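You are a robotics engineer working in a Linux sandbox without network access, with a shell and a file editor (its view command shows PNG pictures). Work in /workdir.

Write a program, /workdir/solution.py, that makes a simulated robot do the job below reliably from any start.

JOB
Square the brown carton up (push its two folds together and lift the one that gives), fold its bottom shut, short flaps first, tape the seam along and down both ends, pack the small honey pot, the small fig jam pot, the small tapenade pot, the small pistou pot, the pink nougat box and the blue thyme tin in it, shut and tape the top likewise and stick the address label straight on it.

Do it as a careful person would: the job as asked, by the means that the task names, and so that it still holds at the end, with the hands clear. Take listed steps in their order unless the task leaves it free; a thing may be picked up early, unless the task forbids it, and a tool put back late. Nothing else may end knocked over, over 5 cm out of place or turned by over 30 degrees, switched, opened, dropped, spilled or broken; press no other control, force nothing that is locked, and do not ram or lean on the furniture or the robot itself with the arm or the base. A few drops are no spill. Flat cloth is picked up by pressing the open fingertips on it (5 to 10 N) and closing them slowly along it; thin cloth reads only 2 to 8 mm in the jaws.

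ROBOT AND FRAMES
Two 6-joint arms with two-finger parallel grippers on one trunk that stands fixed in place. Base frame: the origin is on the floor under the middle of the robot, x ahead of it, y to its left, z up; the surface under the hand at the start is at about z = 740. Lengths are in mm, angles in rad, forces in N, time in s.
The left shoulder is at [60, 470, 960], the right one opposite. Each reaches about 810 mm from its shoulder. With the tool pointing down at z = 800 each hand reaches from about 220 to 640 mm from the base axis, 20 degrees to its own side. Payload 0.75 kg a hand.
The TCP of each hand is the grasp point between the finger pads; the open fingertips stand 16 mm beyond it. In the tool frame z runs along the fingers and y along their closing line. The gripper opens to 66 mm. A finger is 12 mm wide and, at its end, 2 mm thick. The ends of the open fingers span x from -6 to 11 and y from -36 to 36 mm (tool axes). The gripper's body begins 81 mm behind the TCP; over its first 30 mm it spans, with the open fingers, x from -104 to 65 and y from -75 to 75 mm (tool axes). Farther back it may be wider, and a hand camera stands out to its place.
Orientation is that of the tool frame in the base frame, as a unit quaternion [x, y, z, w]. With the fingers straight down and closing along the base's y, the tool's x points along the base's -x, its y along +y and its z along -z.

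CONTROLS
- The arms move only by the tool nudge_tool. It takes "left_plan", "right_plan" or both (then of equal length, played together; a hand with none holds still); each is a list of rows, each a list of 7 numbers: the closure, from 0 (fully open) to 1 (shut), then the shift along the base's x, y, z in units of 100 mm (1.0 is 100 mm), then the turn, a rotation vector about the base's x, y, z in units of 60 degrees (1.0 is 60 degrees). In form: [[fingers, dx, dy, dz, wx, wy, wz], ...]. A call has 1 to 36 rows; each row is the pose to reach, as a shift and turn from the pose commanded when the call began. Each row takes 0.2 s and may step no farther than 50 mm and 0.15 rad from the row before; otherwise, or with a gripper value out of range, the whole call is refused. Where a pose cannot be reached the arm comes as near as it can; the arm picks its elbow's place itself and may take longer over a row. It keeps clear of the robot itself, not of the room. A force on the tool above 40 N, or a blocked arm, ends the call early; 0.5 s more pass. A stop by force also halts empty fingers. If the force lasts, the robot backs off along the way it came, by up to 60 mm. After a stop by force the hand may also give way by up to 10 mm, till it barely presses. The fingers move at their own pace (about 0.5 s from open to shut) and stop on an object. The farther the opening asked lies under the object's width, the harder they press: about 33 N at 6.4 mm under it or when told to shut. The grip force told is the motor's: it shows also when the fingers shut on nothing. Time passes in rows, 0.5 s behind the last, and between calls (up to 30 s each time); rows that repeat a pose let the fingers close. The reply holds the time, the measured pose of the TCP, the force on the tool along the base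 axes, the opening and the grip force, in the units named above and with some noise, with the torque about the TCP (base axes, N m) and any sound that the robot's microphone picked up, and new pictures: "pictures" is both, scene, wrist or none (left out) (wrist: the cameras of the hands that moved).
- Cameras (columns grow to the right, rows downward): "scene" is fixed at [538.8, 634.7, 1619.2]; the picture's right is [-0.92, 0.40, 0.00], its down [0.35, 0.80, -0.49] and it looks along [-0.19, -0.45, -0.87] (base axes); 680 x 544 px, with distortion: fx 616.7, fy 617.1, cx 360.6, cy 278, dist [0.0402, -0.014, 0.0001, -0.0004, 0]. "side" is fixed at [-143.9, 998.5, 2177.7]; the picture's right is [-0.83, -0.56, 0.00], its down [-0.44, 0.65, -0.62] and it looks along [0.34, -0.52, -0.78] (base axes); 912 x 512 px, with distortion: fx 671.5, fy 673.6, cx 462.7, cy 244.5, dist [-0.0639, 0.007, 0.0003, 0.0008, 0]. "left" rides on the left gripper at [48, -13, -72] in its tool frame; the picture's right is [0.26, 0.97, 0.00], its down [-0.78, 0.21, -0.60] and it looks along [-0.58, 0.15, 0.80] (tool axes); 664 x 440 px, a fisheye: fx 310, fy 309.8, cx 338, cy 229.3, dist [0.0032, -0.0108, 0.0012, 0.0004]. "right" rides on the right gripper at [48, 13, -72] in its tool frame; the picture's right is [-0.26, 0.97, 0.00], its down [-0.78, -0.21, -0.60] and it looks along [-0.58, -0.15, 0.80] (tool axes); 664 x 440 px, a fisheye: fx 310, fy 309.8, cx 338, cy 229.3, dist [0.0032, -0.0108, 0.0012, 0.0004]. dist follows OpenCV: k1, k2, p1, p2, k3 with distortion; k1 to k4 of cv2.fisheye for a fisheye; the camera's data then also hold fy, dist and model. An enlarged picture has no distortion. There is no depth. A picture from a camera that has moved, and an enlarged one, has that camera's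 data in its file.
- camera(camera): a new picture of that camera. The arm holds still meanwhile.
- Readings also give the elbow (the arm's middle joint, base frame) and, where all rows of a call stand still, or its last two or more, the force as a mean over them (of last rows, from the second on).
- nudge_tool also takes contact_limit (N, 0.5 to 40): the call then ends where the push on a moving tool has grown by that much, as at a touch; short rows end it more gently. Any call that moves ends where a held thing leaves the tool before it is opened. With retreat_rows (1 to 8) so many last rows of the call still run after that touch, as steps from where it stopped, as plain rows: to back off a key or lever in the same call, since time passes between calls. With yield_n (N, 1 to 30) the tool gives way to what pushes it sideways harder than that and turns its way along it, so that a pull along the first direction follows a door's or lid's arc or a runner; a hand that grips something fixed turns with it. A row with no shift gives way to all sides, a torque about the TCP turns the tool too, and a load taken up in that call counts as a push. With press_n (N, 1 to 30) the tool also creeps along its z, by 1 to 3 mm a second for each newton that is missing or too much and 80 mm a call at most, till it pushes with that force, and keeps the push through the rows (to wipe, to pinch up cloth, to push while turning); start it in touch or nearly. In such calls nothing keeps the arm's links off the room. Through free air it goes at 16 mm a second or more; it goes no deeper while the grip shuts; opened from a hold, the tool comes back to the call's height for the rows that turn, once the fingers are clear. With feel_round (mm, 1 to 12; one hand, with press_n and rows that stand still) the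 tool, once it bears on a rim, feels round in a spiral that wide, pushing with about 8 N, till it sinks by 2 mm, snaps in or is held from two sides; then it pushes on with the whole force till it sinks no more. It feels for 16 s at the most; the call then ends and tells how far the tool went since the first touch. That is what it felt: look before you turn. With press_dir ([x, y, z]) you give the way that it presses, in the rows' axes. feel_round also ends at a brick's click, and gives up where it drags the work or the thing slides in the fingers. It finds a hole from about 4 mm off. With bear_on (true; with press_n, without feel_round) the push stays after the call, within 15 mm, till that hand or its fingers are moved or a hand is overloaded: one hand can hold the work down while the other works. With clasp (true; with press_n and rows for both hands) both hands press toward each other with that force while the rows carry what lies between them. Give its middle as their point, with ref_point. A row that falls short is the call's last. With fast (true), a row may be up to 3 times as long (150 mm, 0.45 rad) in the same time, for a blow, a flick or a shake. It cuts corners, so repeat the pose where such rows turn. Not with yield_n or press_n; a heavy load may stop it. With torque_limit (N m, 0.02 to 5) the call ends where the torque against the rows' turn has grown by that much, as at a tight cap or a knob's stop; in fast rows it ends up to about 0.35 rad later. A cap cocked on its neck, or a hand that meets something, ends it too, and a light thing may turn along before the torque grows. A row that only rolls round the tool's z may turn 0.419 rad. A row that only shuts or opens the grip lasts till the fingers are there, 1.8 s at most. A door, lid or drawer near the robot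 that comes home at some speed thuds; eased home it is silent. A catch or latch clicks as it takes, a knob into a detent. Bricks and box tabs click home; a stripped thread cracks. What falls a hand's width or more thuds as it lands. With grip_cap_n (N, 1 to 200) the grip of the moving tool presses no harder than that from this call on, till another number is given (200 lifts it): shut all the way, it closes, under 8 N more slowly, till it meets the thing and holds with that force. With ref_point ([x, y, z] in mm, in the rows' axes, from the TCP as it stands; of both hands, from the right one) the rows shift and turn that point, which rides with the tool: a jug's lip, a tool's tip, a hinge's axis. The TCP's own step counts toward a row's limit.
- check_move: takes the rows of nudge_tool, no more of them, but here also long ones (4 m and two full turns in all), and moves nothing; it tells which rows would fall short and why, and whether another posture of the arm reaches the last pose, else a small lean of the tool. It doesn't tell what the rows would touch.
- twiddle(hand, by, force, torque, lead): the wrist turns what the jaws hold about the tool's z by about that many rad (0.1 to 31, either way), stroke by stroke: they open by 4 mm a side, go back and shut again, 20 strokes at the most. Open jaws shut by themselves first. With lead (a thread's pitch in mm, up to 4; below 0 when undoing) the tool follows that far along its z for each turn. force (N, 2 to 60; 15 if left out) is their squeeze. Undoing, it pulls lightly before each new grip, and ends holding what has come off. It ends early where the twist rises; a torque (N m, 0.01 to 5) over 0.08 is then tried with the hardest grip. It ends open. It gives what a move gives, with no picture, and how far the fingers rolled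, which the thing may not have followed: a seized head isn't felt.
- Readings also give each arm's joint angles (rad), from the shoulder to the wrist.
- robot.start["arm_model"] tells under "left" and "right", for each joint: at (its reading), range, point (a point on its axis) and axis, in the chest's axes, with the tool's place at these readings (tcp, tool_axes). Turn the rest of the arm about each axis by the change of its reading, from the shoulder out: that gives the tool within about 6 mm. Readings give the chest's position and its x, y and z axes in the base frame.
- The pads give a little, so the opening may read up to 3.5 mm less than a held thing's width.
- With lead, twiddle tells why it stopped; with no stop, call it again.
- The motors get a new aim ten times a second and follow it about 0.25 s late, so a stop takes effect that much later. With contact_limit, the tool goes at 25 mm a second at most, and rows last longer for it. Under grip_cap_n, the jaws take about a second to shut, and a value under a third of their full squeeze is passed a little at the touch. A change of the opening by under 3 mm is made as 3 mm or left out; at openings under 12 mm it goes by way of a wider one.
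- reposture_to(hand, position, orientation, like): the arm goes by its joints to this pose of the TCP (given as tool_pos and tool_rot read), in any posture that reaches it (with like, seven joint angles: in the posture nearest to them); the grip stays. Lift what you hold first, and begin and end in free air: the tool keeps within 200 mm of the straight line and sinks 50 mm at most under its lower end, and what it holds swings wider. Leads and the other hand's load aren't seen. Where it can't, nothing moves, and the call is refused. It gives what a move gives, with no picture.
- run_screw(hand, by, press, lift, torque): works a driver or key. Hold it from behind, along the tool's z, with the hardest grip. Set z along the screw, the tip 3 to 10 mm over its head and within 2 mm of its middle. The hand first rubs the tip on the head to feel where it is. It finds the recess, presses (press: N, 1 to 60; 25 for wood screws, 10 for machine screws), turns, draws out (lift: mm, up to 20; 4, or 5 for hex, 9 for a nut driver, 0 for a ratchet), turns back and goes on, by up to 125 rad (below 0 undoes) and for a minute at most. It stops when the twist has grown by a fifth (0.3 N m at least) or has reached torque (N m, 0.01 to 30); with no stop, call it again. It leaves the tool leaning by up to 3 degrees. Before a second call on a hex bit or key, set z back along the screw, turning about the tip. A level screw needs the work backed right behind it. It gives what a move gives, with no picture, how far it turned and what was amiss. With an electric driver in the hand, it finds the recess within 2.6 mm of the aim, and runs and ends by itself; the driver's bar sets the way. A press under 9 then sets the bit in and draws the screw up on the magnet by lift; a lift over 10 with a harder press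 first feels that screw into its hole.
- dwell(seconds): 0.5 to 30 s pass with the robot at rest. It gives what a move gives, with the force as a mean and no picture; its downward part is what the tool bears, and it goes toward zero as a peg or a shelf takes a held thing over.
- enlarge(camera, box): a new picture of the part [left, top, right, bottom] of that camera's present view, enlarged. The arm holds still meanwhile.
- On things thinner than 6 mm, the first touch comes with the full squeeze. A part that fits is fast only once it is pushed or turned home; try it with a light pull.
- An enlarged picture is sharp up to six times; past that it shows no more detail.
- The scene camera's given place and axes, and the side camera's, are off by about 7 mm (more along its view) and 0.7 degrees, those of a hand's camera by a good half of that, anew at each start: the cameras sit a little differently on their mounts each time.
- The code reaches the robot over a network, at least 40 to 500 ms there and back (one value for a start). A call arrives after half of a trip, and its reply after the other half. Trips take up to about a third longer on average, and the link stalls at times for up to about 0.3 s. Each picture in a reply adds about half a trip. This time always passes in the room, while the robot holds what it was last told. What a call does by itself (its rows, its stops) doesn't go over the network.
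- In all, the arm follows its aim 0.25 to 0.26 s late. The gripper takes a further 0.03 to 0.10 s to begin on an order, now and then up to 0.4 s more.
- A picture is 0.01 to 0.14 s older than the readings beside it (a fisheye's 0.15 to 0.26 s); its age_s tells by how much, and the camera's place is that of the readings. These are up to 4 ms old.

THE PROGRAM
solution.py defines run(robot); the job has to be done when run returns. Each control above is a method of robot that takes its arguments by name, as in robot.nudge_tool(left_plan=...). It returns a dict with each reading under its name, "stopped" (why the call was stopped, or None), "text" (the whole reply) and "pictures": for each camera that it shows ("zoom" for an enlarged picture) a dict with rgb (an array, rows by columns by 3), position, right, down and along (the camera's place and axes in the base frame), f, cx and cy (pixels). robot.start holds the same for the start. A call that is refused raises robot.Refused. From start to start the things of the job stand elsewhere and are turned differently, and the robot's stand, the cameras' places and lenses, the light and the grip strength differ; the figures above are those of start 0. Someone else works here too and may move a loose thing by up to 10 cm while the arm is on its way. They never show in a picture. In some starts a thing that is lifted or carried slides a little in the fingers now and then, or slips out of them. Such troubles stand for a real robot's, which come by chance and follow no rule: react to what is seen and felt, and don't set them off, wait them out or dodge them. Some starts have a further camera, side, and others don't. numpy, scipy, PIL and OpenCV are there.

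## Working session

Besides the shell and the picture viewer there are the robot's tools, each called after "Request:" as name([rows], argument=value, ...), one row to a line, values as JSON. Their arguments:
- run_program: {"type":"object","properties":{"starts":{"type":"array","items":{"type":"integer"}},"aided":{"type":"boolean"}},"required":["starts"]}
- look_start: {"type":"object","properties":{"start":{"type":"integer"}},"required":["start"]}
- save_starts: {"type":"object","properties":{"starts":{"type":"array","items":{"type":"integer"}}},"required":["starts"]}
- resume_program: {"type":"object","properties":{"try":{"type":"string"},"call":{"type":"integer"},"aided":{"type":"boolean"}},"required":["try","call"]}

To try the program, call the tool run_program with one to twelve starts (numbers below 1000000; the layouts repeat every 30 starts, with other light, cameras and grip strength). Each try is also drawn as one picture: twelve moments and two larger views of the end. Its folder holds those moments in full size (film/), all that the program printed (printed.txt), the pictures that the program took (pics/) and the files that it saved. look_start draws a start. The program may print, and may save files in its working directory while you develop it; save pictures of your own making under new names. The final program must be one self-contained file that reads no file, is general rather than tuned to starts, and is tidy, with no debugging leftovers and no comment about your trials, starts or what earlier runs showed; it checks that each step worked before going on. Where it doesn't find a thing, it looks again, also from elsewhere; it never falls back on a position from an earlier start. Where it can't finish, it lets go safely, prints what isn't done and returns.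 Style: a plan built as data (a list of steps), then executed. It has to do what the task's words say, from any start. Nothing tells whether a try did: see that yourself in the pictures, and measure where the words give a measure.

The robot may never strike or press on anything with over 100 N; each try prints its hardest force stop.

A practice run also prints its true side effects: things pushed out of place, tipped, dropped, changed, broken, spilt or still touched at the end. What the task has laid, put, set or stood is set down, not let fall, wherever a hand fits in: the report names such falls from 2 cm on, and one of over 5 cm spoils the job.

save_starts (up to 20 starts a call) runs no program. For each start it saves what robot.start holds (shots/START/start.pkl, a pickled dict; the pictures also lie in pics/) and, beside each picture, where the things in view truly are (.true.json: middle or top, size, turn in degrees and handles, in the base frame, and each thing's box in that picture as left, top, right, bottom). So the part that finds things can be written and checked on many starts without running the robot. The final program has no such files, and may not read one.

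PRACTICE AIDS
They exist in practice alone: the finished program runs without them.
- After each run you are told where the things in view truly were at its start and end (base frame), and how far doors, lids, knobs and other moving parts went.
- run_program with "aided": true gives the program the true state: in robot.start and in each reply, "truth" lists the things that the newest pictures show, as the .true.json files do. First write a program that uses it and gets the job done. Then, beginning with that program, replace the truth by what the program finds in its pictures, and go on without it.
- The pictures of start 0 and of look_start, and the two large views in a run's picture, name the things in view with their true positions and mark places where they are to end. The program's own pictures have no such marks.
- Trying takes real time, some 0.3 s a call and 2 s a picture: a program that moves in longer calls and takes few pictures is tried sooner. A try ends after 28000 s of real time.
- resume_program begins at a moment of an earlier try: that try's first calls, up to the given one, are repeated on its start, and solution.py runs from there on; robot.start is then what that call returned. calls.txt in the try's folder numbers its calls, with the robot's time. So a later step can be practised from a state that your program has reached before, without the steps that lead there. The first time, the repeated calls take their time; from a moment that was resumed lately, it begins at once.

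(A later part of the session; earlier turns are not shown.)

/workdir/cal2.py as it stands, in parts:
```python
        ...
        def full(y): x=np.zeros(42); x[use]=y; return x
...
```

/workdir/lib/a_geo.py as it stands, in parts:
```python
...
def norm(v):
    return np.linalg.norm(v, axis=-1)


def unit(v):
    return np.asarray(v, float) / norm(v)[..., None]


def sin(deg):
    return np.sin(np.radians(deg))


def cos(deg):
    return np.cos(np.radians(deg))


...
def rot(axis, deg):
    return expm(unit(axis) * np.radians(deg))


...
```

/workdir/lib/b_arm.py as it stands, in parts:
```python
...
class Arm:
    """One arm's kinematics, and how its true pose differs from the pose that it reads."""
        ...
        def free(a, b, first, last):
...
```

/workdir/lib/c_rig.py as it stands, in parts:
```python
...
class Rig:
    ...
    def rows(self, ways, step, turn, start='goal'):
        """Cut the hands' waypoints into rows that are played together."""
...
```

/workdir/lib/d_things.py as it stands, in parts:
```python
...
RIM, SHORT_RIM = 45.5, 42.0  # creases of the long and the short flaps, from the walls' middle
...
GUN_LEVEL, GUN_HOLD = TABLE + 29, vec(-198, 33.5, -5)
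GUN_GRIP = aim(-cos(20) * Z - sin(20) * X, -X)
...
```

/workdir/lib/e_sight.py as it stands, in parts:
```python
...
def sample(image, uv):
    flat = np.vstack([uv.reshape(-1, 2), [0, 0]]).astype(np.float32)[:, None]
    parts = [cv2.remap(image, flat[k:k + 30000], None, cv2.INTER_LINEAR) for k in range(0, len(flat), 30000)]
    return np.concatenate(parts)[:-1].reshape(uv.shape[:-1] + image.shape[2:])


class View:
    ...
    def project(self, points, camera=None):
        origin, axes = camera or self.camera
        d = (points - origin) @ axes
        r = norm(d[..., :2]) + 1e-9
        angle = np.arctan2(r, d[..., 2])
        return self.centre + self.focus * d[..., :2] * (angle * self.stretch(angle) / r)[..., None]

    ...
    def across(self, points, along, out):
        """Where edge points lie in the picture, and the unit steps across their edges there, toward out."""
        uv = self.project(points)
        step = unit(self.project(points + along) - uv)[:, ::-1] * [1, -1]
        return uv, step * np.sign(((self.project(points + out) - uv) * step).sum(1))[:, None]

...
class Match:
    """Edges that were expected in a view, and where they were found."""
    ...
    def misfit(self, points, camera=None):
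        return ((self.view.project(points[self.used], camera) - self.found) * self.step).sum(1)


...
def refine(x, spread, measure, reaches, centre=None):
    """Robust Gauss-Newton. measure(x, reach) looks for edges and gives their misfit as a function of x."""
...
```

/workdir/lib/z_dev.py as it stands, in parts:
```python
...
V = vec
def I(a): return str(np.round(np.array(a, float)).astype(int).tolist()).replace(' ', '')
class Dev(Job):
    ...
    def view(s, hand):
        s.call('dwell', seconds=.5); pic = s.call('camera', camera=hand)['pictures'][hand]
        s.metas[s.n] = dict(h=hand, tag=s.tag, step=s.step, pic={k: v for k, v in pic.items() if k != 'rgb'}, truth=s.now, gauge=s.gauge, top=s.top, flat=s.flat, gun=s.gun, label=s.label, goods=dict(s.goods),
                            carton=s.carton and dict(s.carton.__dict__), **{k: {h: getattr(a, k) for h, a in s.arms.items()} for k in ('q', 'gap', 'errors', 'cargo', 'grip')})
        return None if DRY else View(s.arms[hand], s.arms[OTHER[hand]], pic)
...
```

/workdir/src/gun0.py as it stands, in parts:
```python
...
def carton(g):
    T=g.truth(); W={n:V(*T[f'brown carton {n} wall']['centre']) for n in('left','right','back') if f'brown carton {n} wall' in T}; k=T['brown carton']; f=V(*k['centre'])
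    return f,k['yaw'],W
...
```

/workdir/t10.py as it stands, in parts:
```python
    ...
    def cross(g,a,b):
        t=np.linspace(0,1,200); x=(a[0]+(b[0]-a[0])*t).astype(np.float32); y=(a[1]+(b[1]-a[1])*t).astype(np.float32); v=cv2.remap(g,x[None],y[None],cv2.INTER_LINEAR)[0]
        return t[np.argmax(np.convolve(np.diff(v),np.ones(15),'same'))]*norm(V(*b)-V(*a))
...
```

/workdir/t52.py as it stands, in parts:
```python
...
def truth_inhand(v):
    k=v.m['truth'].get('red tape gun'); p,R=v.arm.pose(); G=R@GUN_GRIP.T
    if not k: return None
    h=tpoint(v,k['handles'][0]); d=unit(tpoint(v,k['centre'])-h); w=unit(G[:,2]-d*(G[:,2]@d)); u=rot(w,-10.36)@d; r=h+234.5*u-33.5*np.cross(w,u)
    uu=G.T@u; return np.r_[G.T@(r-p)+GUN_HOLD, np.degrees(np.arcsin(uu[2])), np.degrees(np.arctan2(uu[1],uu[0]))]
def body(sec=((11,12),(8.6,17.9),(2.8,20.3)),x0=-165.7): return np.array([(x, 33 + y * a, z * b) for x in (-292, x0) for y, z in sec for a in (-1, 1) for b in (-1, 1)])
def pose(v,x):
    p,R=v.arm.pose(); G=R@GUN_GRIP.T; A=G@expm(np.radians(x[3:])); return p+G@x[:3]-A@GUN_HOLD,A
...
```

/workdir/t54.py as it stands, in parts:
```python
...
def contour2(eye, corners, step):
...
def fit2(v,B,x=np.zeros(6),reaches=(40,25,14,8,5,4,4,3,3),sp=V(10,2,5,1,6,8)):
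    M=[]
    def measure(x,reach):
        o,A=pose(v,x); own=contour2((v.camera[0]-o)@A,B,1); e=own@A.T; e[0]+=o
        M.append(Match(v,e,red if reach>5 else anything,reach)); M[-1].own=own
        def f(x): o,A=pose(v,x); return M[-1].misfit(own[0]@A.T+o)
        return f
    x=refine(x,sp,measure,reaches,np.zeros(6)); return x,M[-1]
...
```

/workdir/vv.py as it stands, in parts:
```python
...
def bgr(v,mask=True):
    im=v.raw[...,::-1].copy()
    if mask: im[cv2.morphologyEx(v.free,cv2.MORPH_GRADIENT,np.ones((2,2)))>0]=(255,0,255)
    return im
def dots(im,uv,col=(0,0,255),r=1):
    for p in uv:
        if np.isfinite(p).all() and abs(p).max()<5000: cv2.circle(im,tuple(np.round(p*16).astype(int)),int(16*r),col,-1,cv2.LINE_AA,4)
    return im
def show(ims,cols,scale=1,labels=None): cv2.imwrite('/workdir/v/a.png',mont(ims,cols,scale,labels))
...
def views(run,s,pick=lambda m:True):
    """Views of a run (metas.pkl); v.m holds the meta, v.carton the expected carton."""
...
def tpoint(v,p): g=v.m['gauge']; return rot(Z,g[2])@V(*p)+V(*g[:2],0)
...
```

```bash
cd /workdir && python3 t54.py >/dev/null; python3 - <<'E'
from t54 import *
vs=views(78,5,lambda m:m['tag']=='gunleft'); print(len(vs))
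show([bgr(vs[k],False) for k in (0,2,3,5)],2,.9)
for k,v in enumerate(views(78,5,lambda m:m['tag']=='gunhand')):
        v.free[:]=1; x,m=fit2(v,body()); t=truth_inhand(v); o,A=pose(v,x); p,R=v.arm.pose(); G=R@GUN_GRIP.T; r=G.T@(o-p)+GUN_HOLD
        print(k,np.round(x,1),I(r),'err',None if t is None else I(r-t[:3]),'%.2f %d'%(m.share,m.count))
E
```

```text
8
0 [-2.8  0.7 -0.6 -0.3 -0.1 -0. ] [-3,1,0] err [-4,-1,4] 0.89 249
1 [-0.5 -1.2 -2.5 -0.4  6.2 -1.2] [-2,-5,-24] err [-4,-5,-9] 0.94 250
2 [-2.1  0.7  1.9  0.1  5.  16.7] [-1,59,-16] err [-8,-3,-3] 0.74 259
3 [ 3.1 -0.2 -2.4  0.1  4.2  1.2] [4,4,-17] err [-5,0,0] 0.89 260
4 [ 4.8 -1.2 -4.  -0.1  6.3 -1.6] [3,-7,-26] err [-3,-5,-11] 0.85 261
5 [ 2.1 -0.6 -2.1 -0.1  3.1 -0.6] [2,-3,-13] err [-5,-2,0] 0.89 257
6 [ 2.4  0.7 -1.8  0.2  2.5 -0.6] [2,-1,-11] err [-6,0,2] 0.90 257
7 [ 2.3  0.1 -2.   0.1  2.5 -0.6] [2,-2,-11] err [-5,-2,1] 0.90 257
8 [  4.3  -0.2  -3.2   0.    3.3 -13.8] [-9,-46,-14] err [-5,0,8] 0.88 223
```

View /workdir/v/a.png

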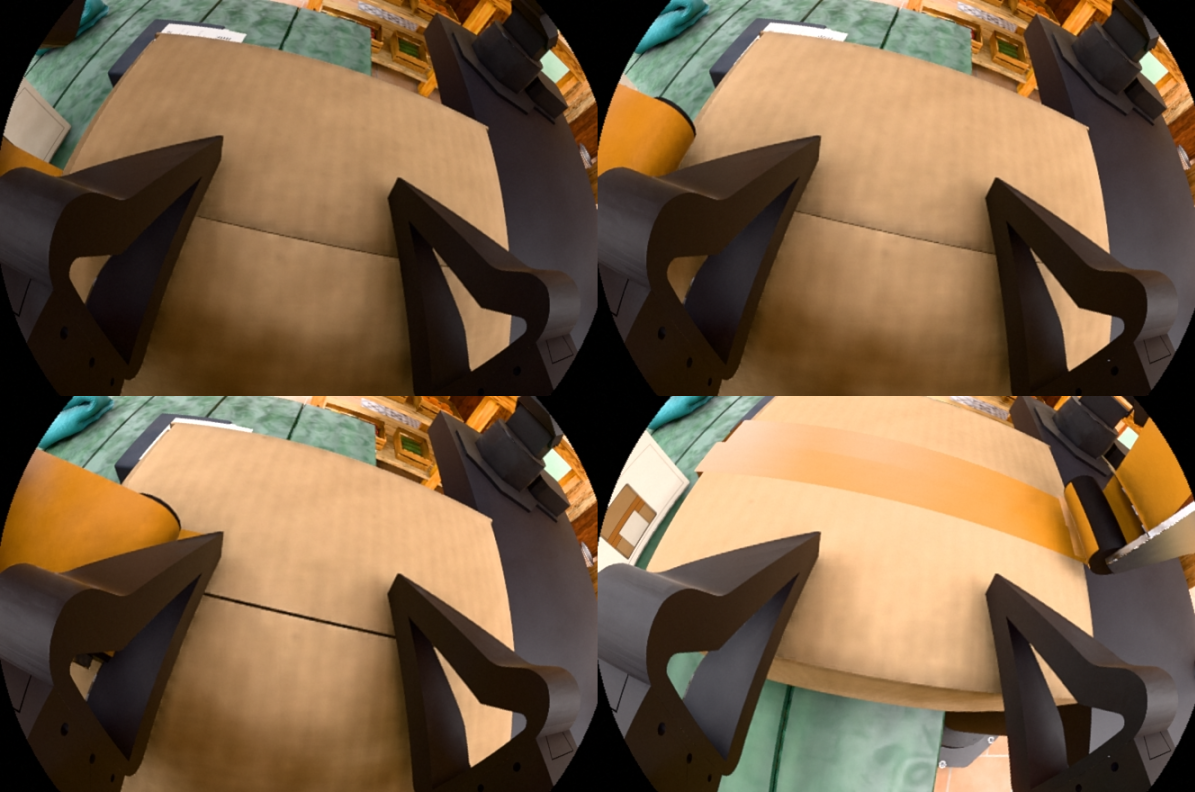

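```bash
cd /workdir && cat > t53.py <<'E'
from t54 import *
vs=views(78,5,lambda m:m['tag']=='gunhand'); rows=[]
for v in (vs[1],vs[3],vs[4],vs[5]):
    v.free[:]=1; x,m=fit2(v,body()); o,A=pose(v,x)
    im=cv2.resize(bgr(v,False),None,fx=3,fy=3,interpolation=cv2.INTER_CUBIC); dots(im,m.found[::3]*3+1,(0,255,0),1); rows.append((255*(im[480:1260,880:1330]/255.)**.7).astype(np.uint8))
cv2.imwrite('v/a.png',cv2.resize(np.hstack(rows),None,fx=.75,fy=.75,interpolation=cv2.INTER_AREA))
E
python3 t53.py
```

```text
(no output)
```

View /workdir/v/a.png

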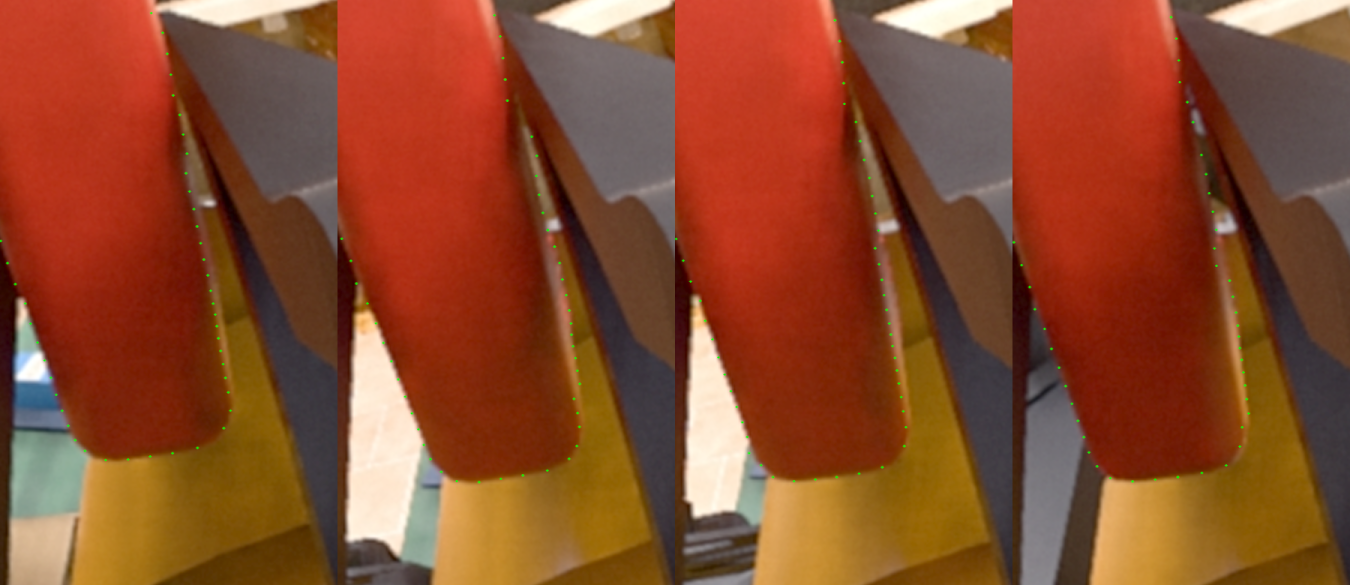

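```bash
cd /workdir && cat > t55.py <<'E'
from t54 import *
B=body()
def fit3(v,x=np.zeros(6),reaches=(40,25,14,8,5,4,4,3,3),sp=V(10,2,5,1,6,8),cut=-203):
    M=[]
    def measure(x,reach):
        o,A=pose(v,x); own=contour2((v.camera[0]-o)@A,B,1); own=own[:,(own[0,:,0]<cut-x[0])|(own[2,:,1]<.5)]; e=own@A.T; e[0]+=o
        M.append(Match(v,e,red if reach>5 else anything,reach)); M[-1].own=own
        def f(x): o,A=pose(v,x); return M[-1].misfit(own[0]@A.T+o)
        return f
    x=refine(x,sp,measure,reaches,np.zeros(6)); return x,M[-1]
def lines(v,x,cap=14,R=6):
    o,A=pose(v,x); own=contour2((v.camera[0]-o)@A,B,.5); e=own@A.T; e[0]+=o; uv,step=v.across(*e)
    ok=(uv>8).all(1)&(uv[:,1]<430); s=np.arange(-R-3,R+3.01,.25); rgb=sample(v.rgb,uv[:,None]+step[:,None]*s[:,None]); found=np.full(len(uv),np.nan)
    for part in (own[2,:,1]>.5,own[2,:,1]<-.5,own[2,:,0]>.5):
        k=np.flatnonzero(part&ok); c=cv2.blur(rgb[k],(1,5)); g=norm(c[:,8:]-c[:,:-8]); g=np.pad(g,((0,0),(4,4)))
        peak=np.minimum(np.maximum(g-(np.roll(g,7,1)+np.roll(g,-7,1))/2,0),1e9); peak=peak/(peak+cap)
        t=np.linspace(0,1,len(k)); off=np.arange(-4*R,4*R+1); idx=np.round(off[:,None,None]*(1-t)+off[None,:,None]*t).astype(int)
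        score=peak[np.arange(len(k)),idx+len(s)//2].mean(-1); a,b=np.unravel_index(score.argmax(),score.shape); found[k]=idx[a,b]/4
    use=np.isfinite(found); target=uv[use]+step[use]*found[use,None]
    def f(x): o,A=pose(v,x); return ((v.project(own[0,use]@A.T+o)-target)*step[use]).sum(1)
    return refine(x,V(10,2,5,1,6,8),lambda *_:f,(20,10),np.zeros(6))
if __name__=='__main__':
  for run,s in ((76,2),(77,20),(78,5)):
    out=[]
    for k,v in enumerate(views(run,s,lambda m:m['tag']=='gunhand')):
        v.free[:]=1; t=truth_inhand(v); p,R=v.arm.pose(); G=R@GUN_GRIP.T
        if abs(t[4])>9: continue
        x,m=fit3(v); x2=lines(v,x); out.append([*[(G.T@(pose(v,y)[0]-p)+GUN_HOLD-t[:3])[2] for y in (x,x2)],100*m.share,t[2]])
    for r in np.array(out).T: print(run,I(r))
E
python3 t55.py
```

```text
76 [3,3,0,10,10,8,9,11,8,3,2]
76 [3,2,1,1,4,4,4,3,2,1,0]
76 [89,89,94,93,93,92,93,94,94,92,86]
76 [-1,-1,-5,-23,-23,-23,-22,-20,-27,-26,-26]
77 [29,2,-1,1,-1,0,2,2,0,1,0,0,2]
77 [32,-9,-10,-9,-10,-9,-7,-6,-10,-9,-10,-11,-9]
77 [13,97,90,96,89,88,87,88,95,95,94,94,94]
77 [-26,-26,-23,-26,-24,-23,-23,-23,-22,-22,-20,-20,-20]
78 [3,-1,0,1,-1,0,0]
78 [5,3,3,3,-1,3,3]
78 [91,97,96,90,93,91,93]
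78 [-4,-15,-17,-15,-13,-13,-12]
```

```bash
cd /workdir; cat > t56.py <<'E'
from t52 import *
def true_roller(v):
    p,R=v.arm.pose() if v.arm.name=='right' else None,None
def roller_true(v):
    a=Arm('right'); a.q=v.m['q']['right']; a.errors=v.m['errors']['right']; p,R=a.pose(); G=R@GUN_GRIP.T; k=v.m['truth'].get('red tape gun')
    h=tpoint(v,k['handles'][0]); d=unit(tpoint(v,k['centre'])-h); w=unit(G[:,2]-d*(G[:,2]@d)); u=rot(w,-10.36)@d; r=h+234.5*u-33.5*np.cross(w,u)
    return (r-v.carton.at(0,0,RIM+14))@v.carton.axes
def rim(view,carton,x,z=0):
    arc=np.array([(-12.3*cos(a),-25,RIM+14+z+12.3*sin(a)) for a in range(-40,41,8)])
    grid=np.stack(np.meshgrid(x+np.arange(-20,20.1,.7),np.arange(-28,28.1,.7),[0],indexing='ij'),-1).reshape(-1,1,3)
    light=np.log(view.rgb[...,0]+12)
    def at(p): return sample(light,view.project(carton.middle+(grid+p)@carton.axes.T))
    score=np.clip(np.minimum(at(arc+3.5*Y),at(arc-4*Y))-at(arc),-.2,.8).mean(1)
    return grid[score.argmax(),0,:2],score.max(),grid[score.argmax()]+arc
if __name__=='__main__':
    vs=views(78,5,lambda m:m['tag']=='gunleft'); ims=[]
    for k in (2,3):
        v=vs[k]; t=roller_true(v); p,s,arc=rim(v,v.carton,t[0],t[2]); print(I(t),p,s)
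        im=bgr(v,False); dots(im,v.project(v.carton.middle+arc@v.carton.axes.T),(0,255,0),.8); dots(im,v.project(np.array([v.carton.at(x,0,RIM+2) for x in range(-100,101,5)])),(255,0,0),.8); ims.append(im[40:300,:400])
    show(ims,2,1.6)
E
python3 t56.py
```

```text
[99,11,9] [97.1 12.6] 0.7025823
[74,5,0] [71.1  4.2] 0.41704062
```

View /workdir/v/a.png

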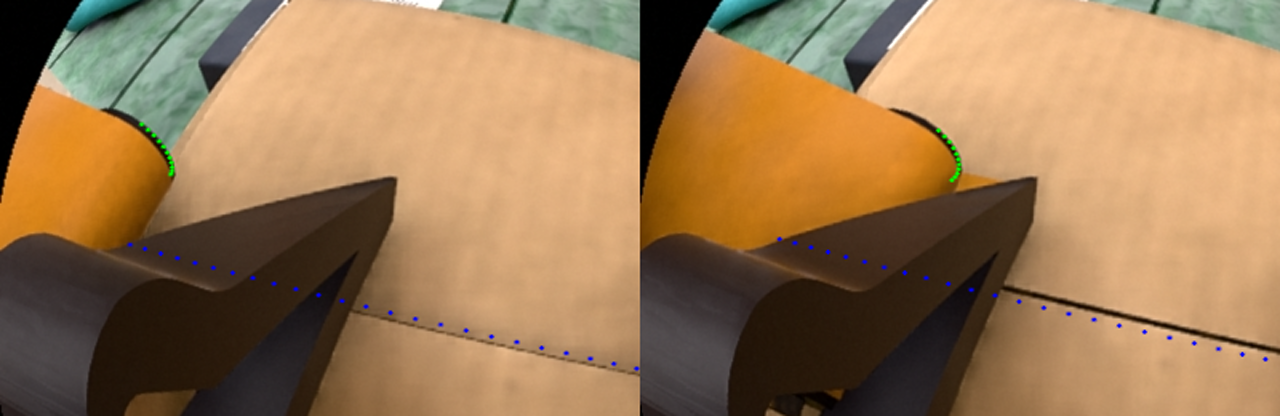

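```bash
cd /workdir && ls && wc -l lib/*.py && cat mk3.sh && ls exp
```

```text
cal1.py
cal2.py
dev.py
dry.py
dry2.py
dry3.py
exp
fr1.py
fr2.py
fr3.py
gv.pkl
k.py
lay.py
lib
mk.sh
mk2.sh
mk3.sh
mont.py
mv.py
off.py
old
pics
pr.sh
runs
shots
solution.py
src
st.py
start0
t1.py
t10.py
t11.py
t12.py
t13.py
t14.py
t15.py
t16.py
t17.py
t18.py
t19.py
t2.py
t20.py
t21.py
t22.py
t23.py
t24.py
t25.py
t3.py
t30.py
t31.py
t32.py
t32_1.py
t32_3.py
t33.py
t34.py
t35.py
t36.py
t37.py
t38.py
t39.py
t4.py
t40.py
t41.py
t42.py
t43.py
t44.py
t45.py
t46.py
t47.py
t48.py
t49.py
t5.py
t50.py
t51.py
t52.py
t53.py
t54.py
t55.py
t56.py
t6.py
t7.py
t8.py
t9.py
tr.py
v
vv.py
   92 lib/a_geo.py
  194 lib/b_arm.py
  166 lib/c_rig.py
   90 lib/d_things.py
  172 lib/e_sight.py
  258 lib/e_view.py
  193 lib/f_eyes.py
  528 lib/g_job.py
   40 lib/h_plan.py
   10 lib/i_run.py
  132 lib/z_dev.py
 1875 total
#!/bin/bash
# mk3.sh LAST [run call start] : dev build into solution.py (extra overrides from exp/over.py)
cd /workdir; cat lib/[a-y]_*.py lib/z_dev.py > solution.py
python3 - "$1" "$2" "$3" "$4" >> solution.py <<'P'
import sys,pickle,glob
print('DRY=False; LAST=%s'%sys.argv[1])
if not sys.argv[2]: print('STATE=None')
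else:
    d=glob.glob('runs/%03d_start%s'%(int(sys.argv[2]),sys.argv[4]))[0]
    print('STATE=pickle.loads(%r)'%pickle.load(open(d+'/states.pkl','rb'))[int(sys.argv[3])])
P
[ -f exp/over.py ] && cat exp/over.py >> solution.py
true
e1.py
e10.py
e11.py
e12.py
e13.py
e14.py
e15.py
e16.py
e17.py
e18.py
e19.py
e2.py
e20.py
e21.py
e22.py
e23.py
e24.py
e25.py
e26.py
e27.py
e28.py
e29.py
e3.py
e30.py
e31.py
e32.py
e33.py
e34.py
e4.py
e5.py
e6.py
e7.py
e8.py
e9.py
h.py
h2.py
h3.py
over.py
t.py
```

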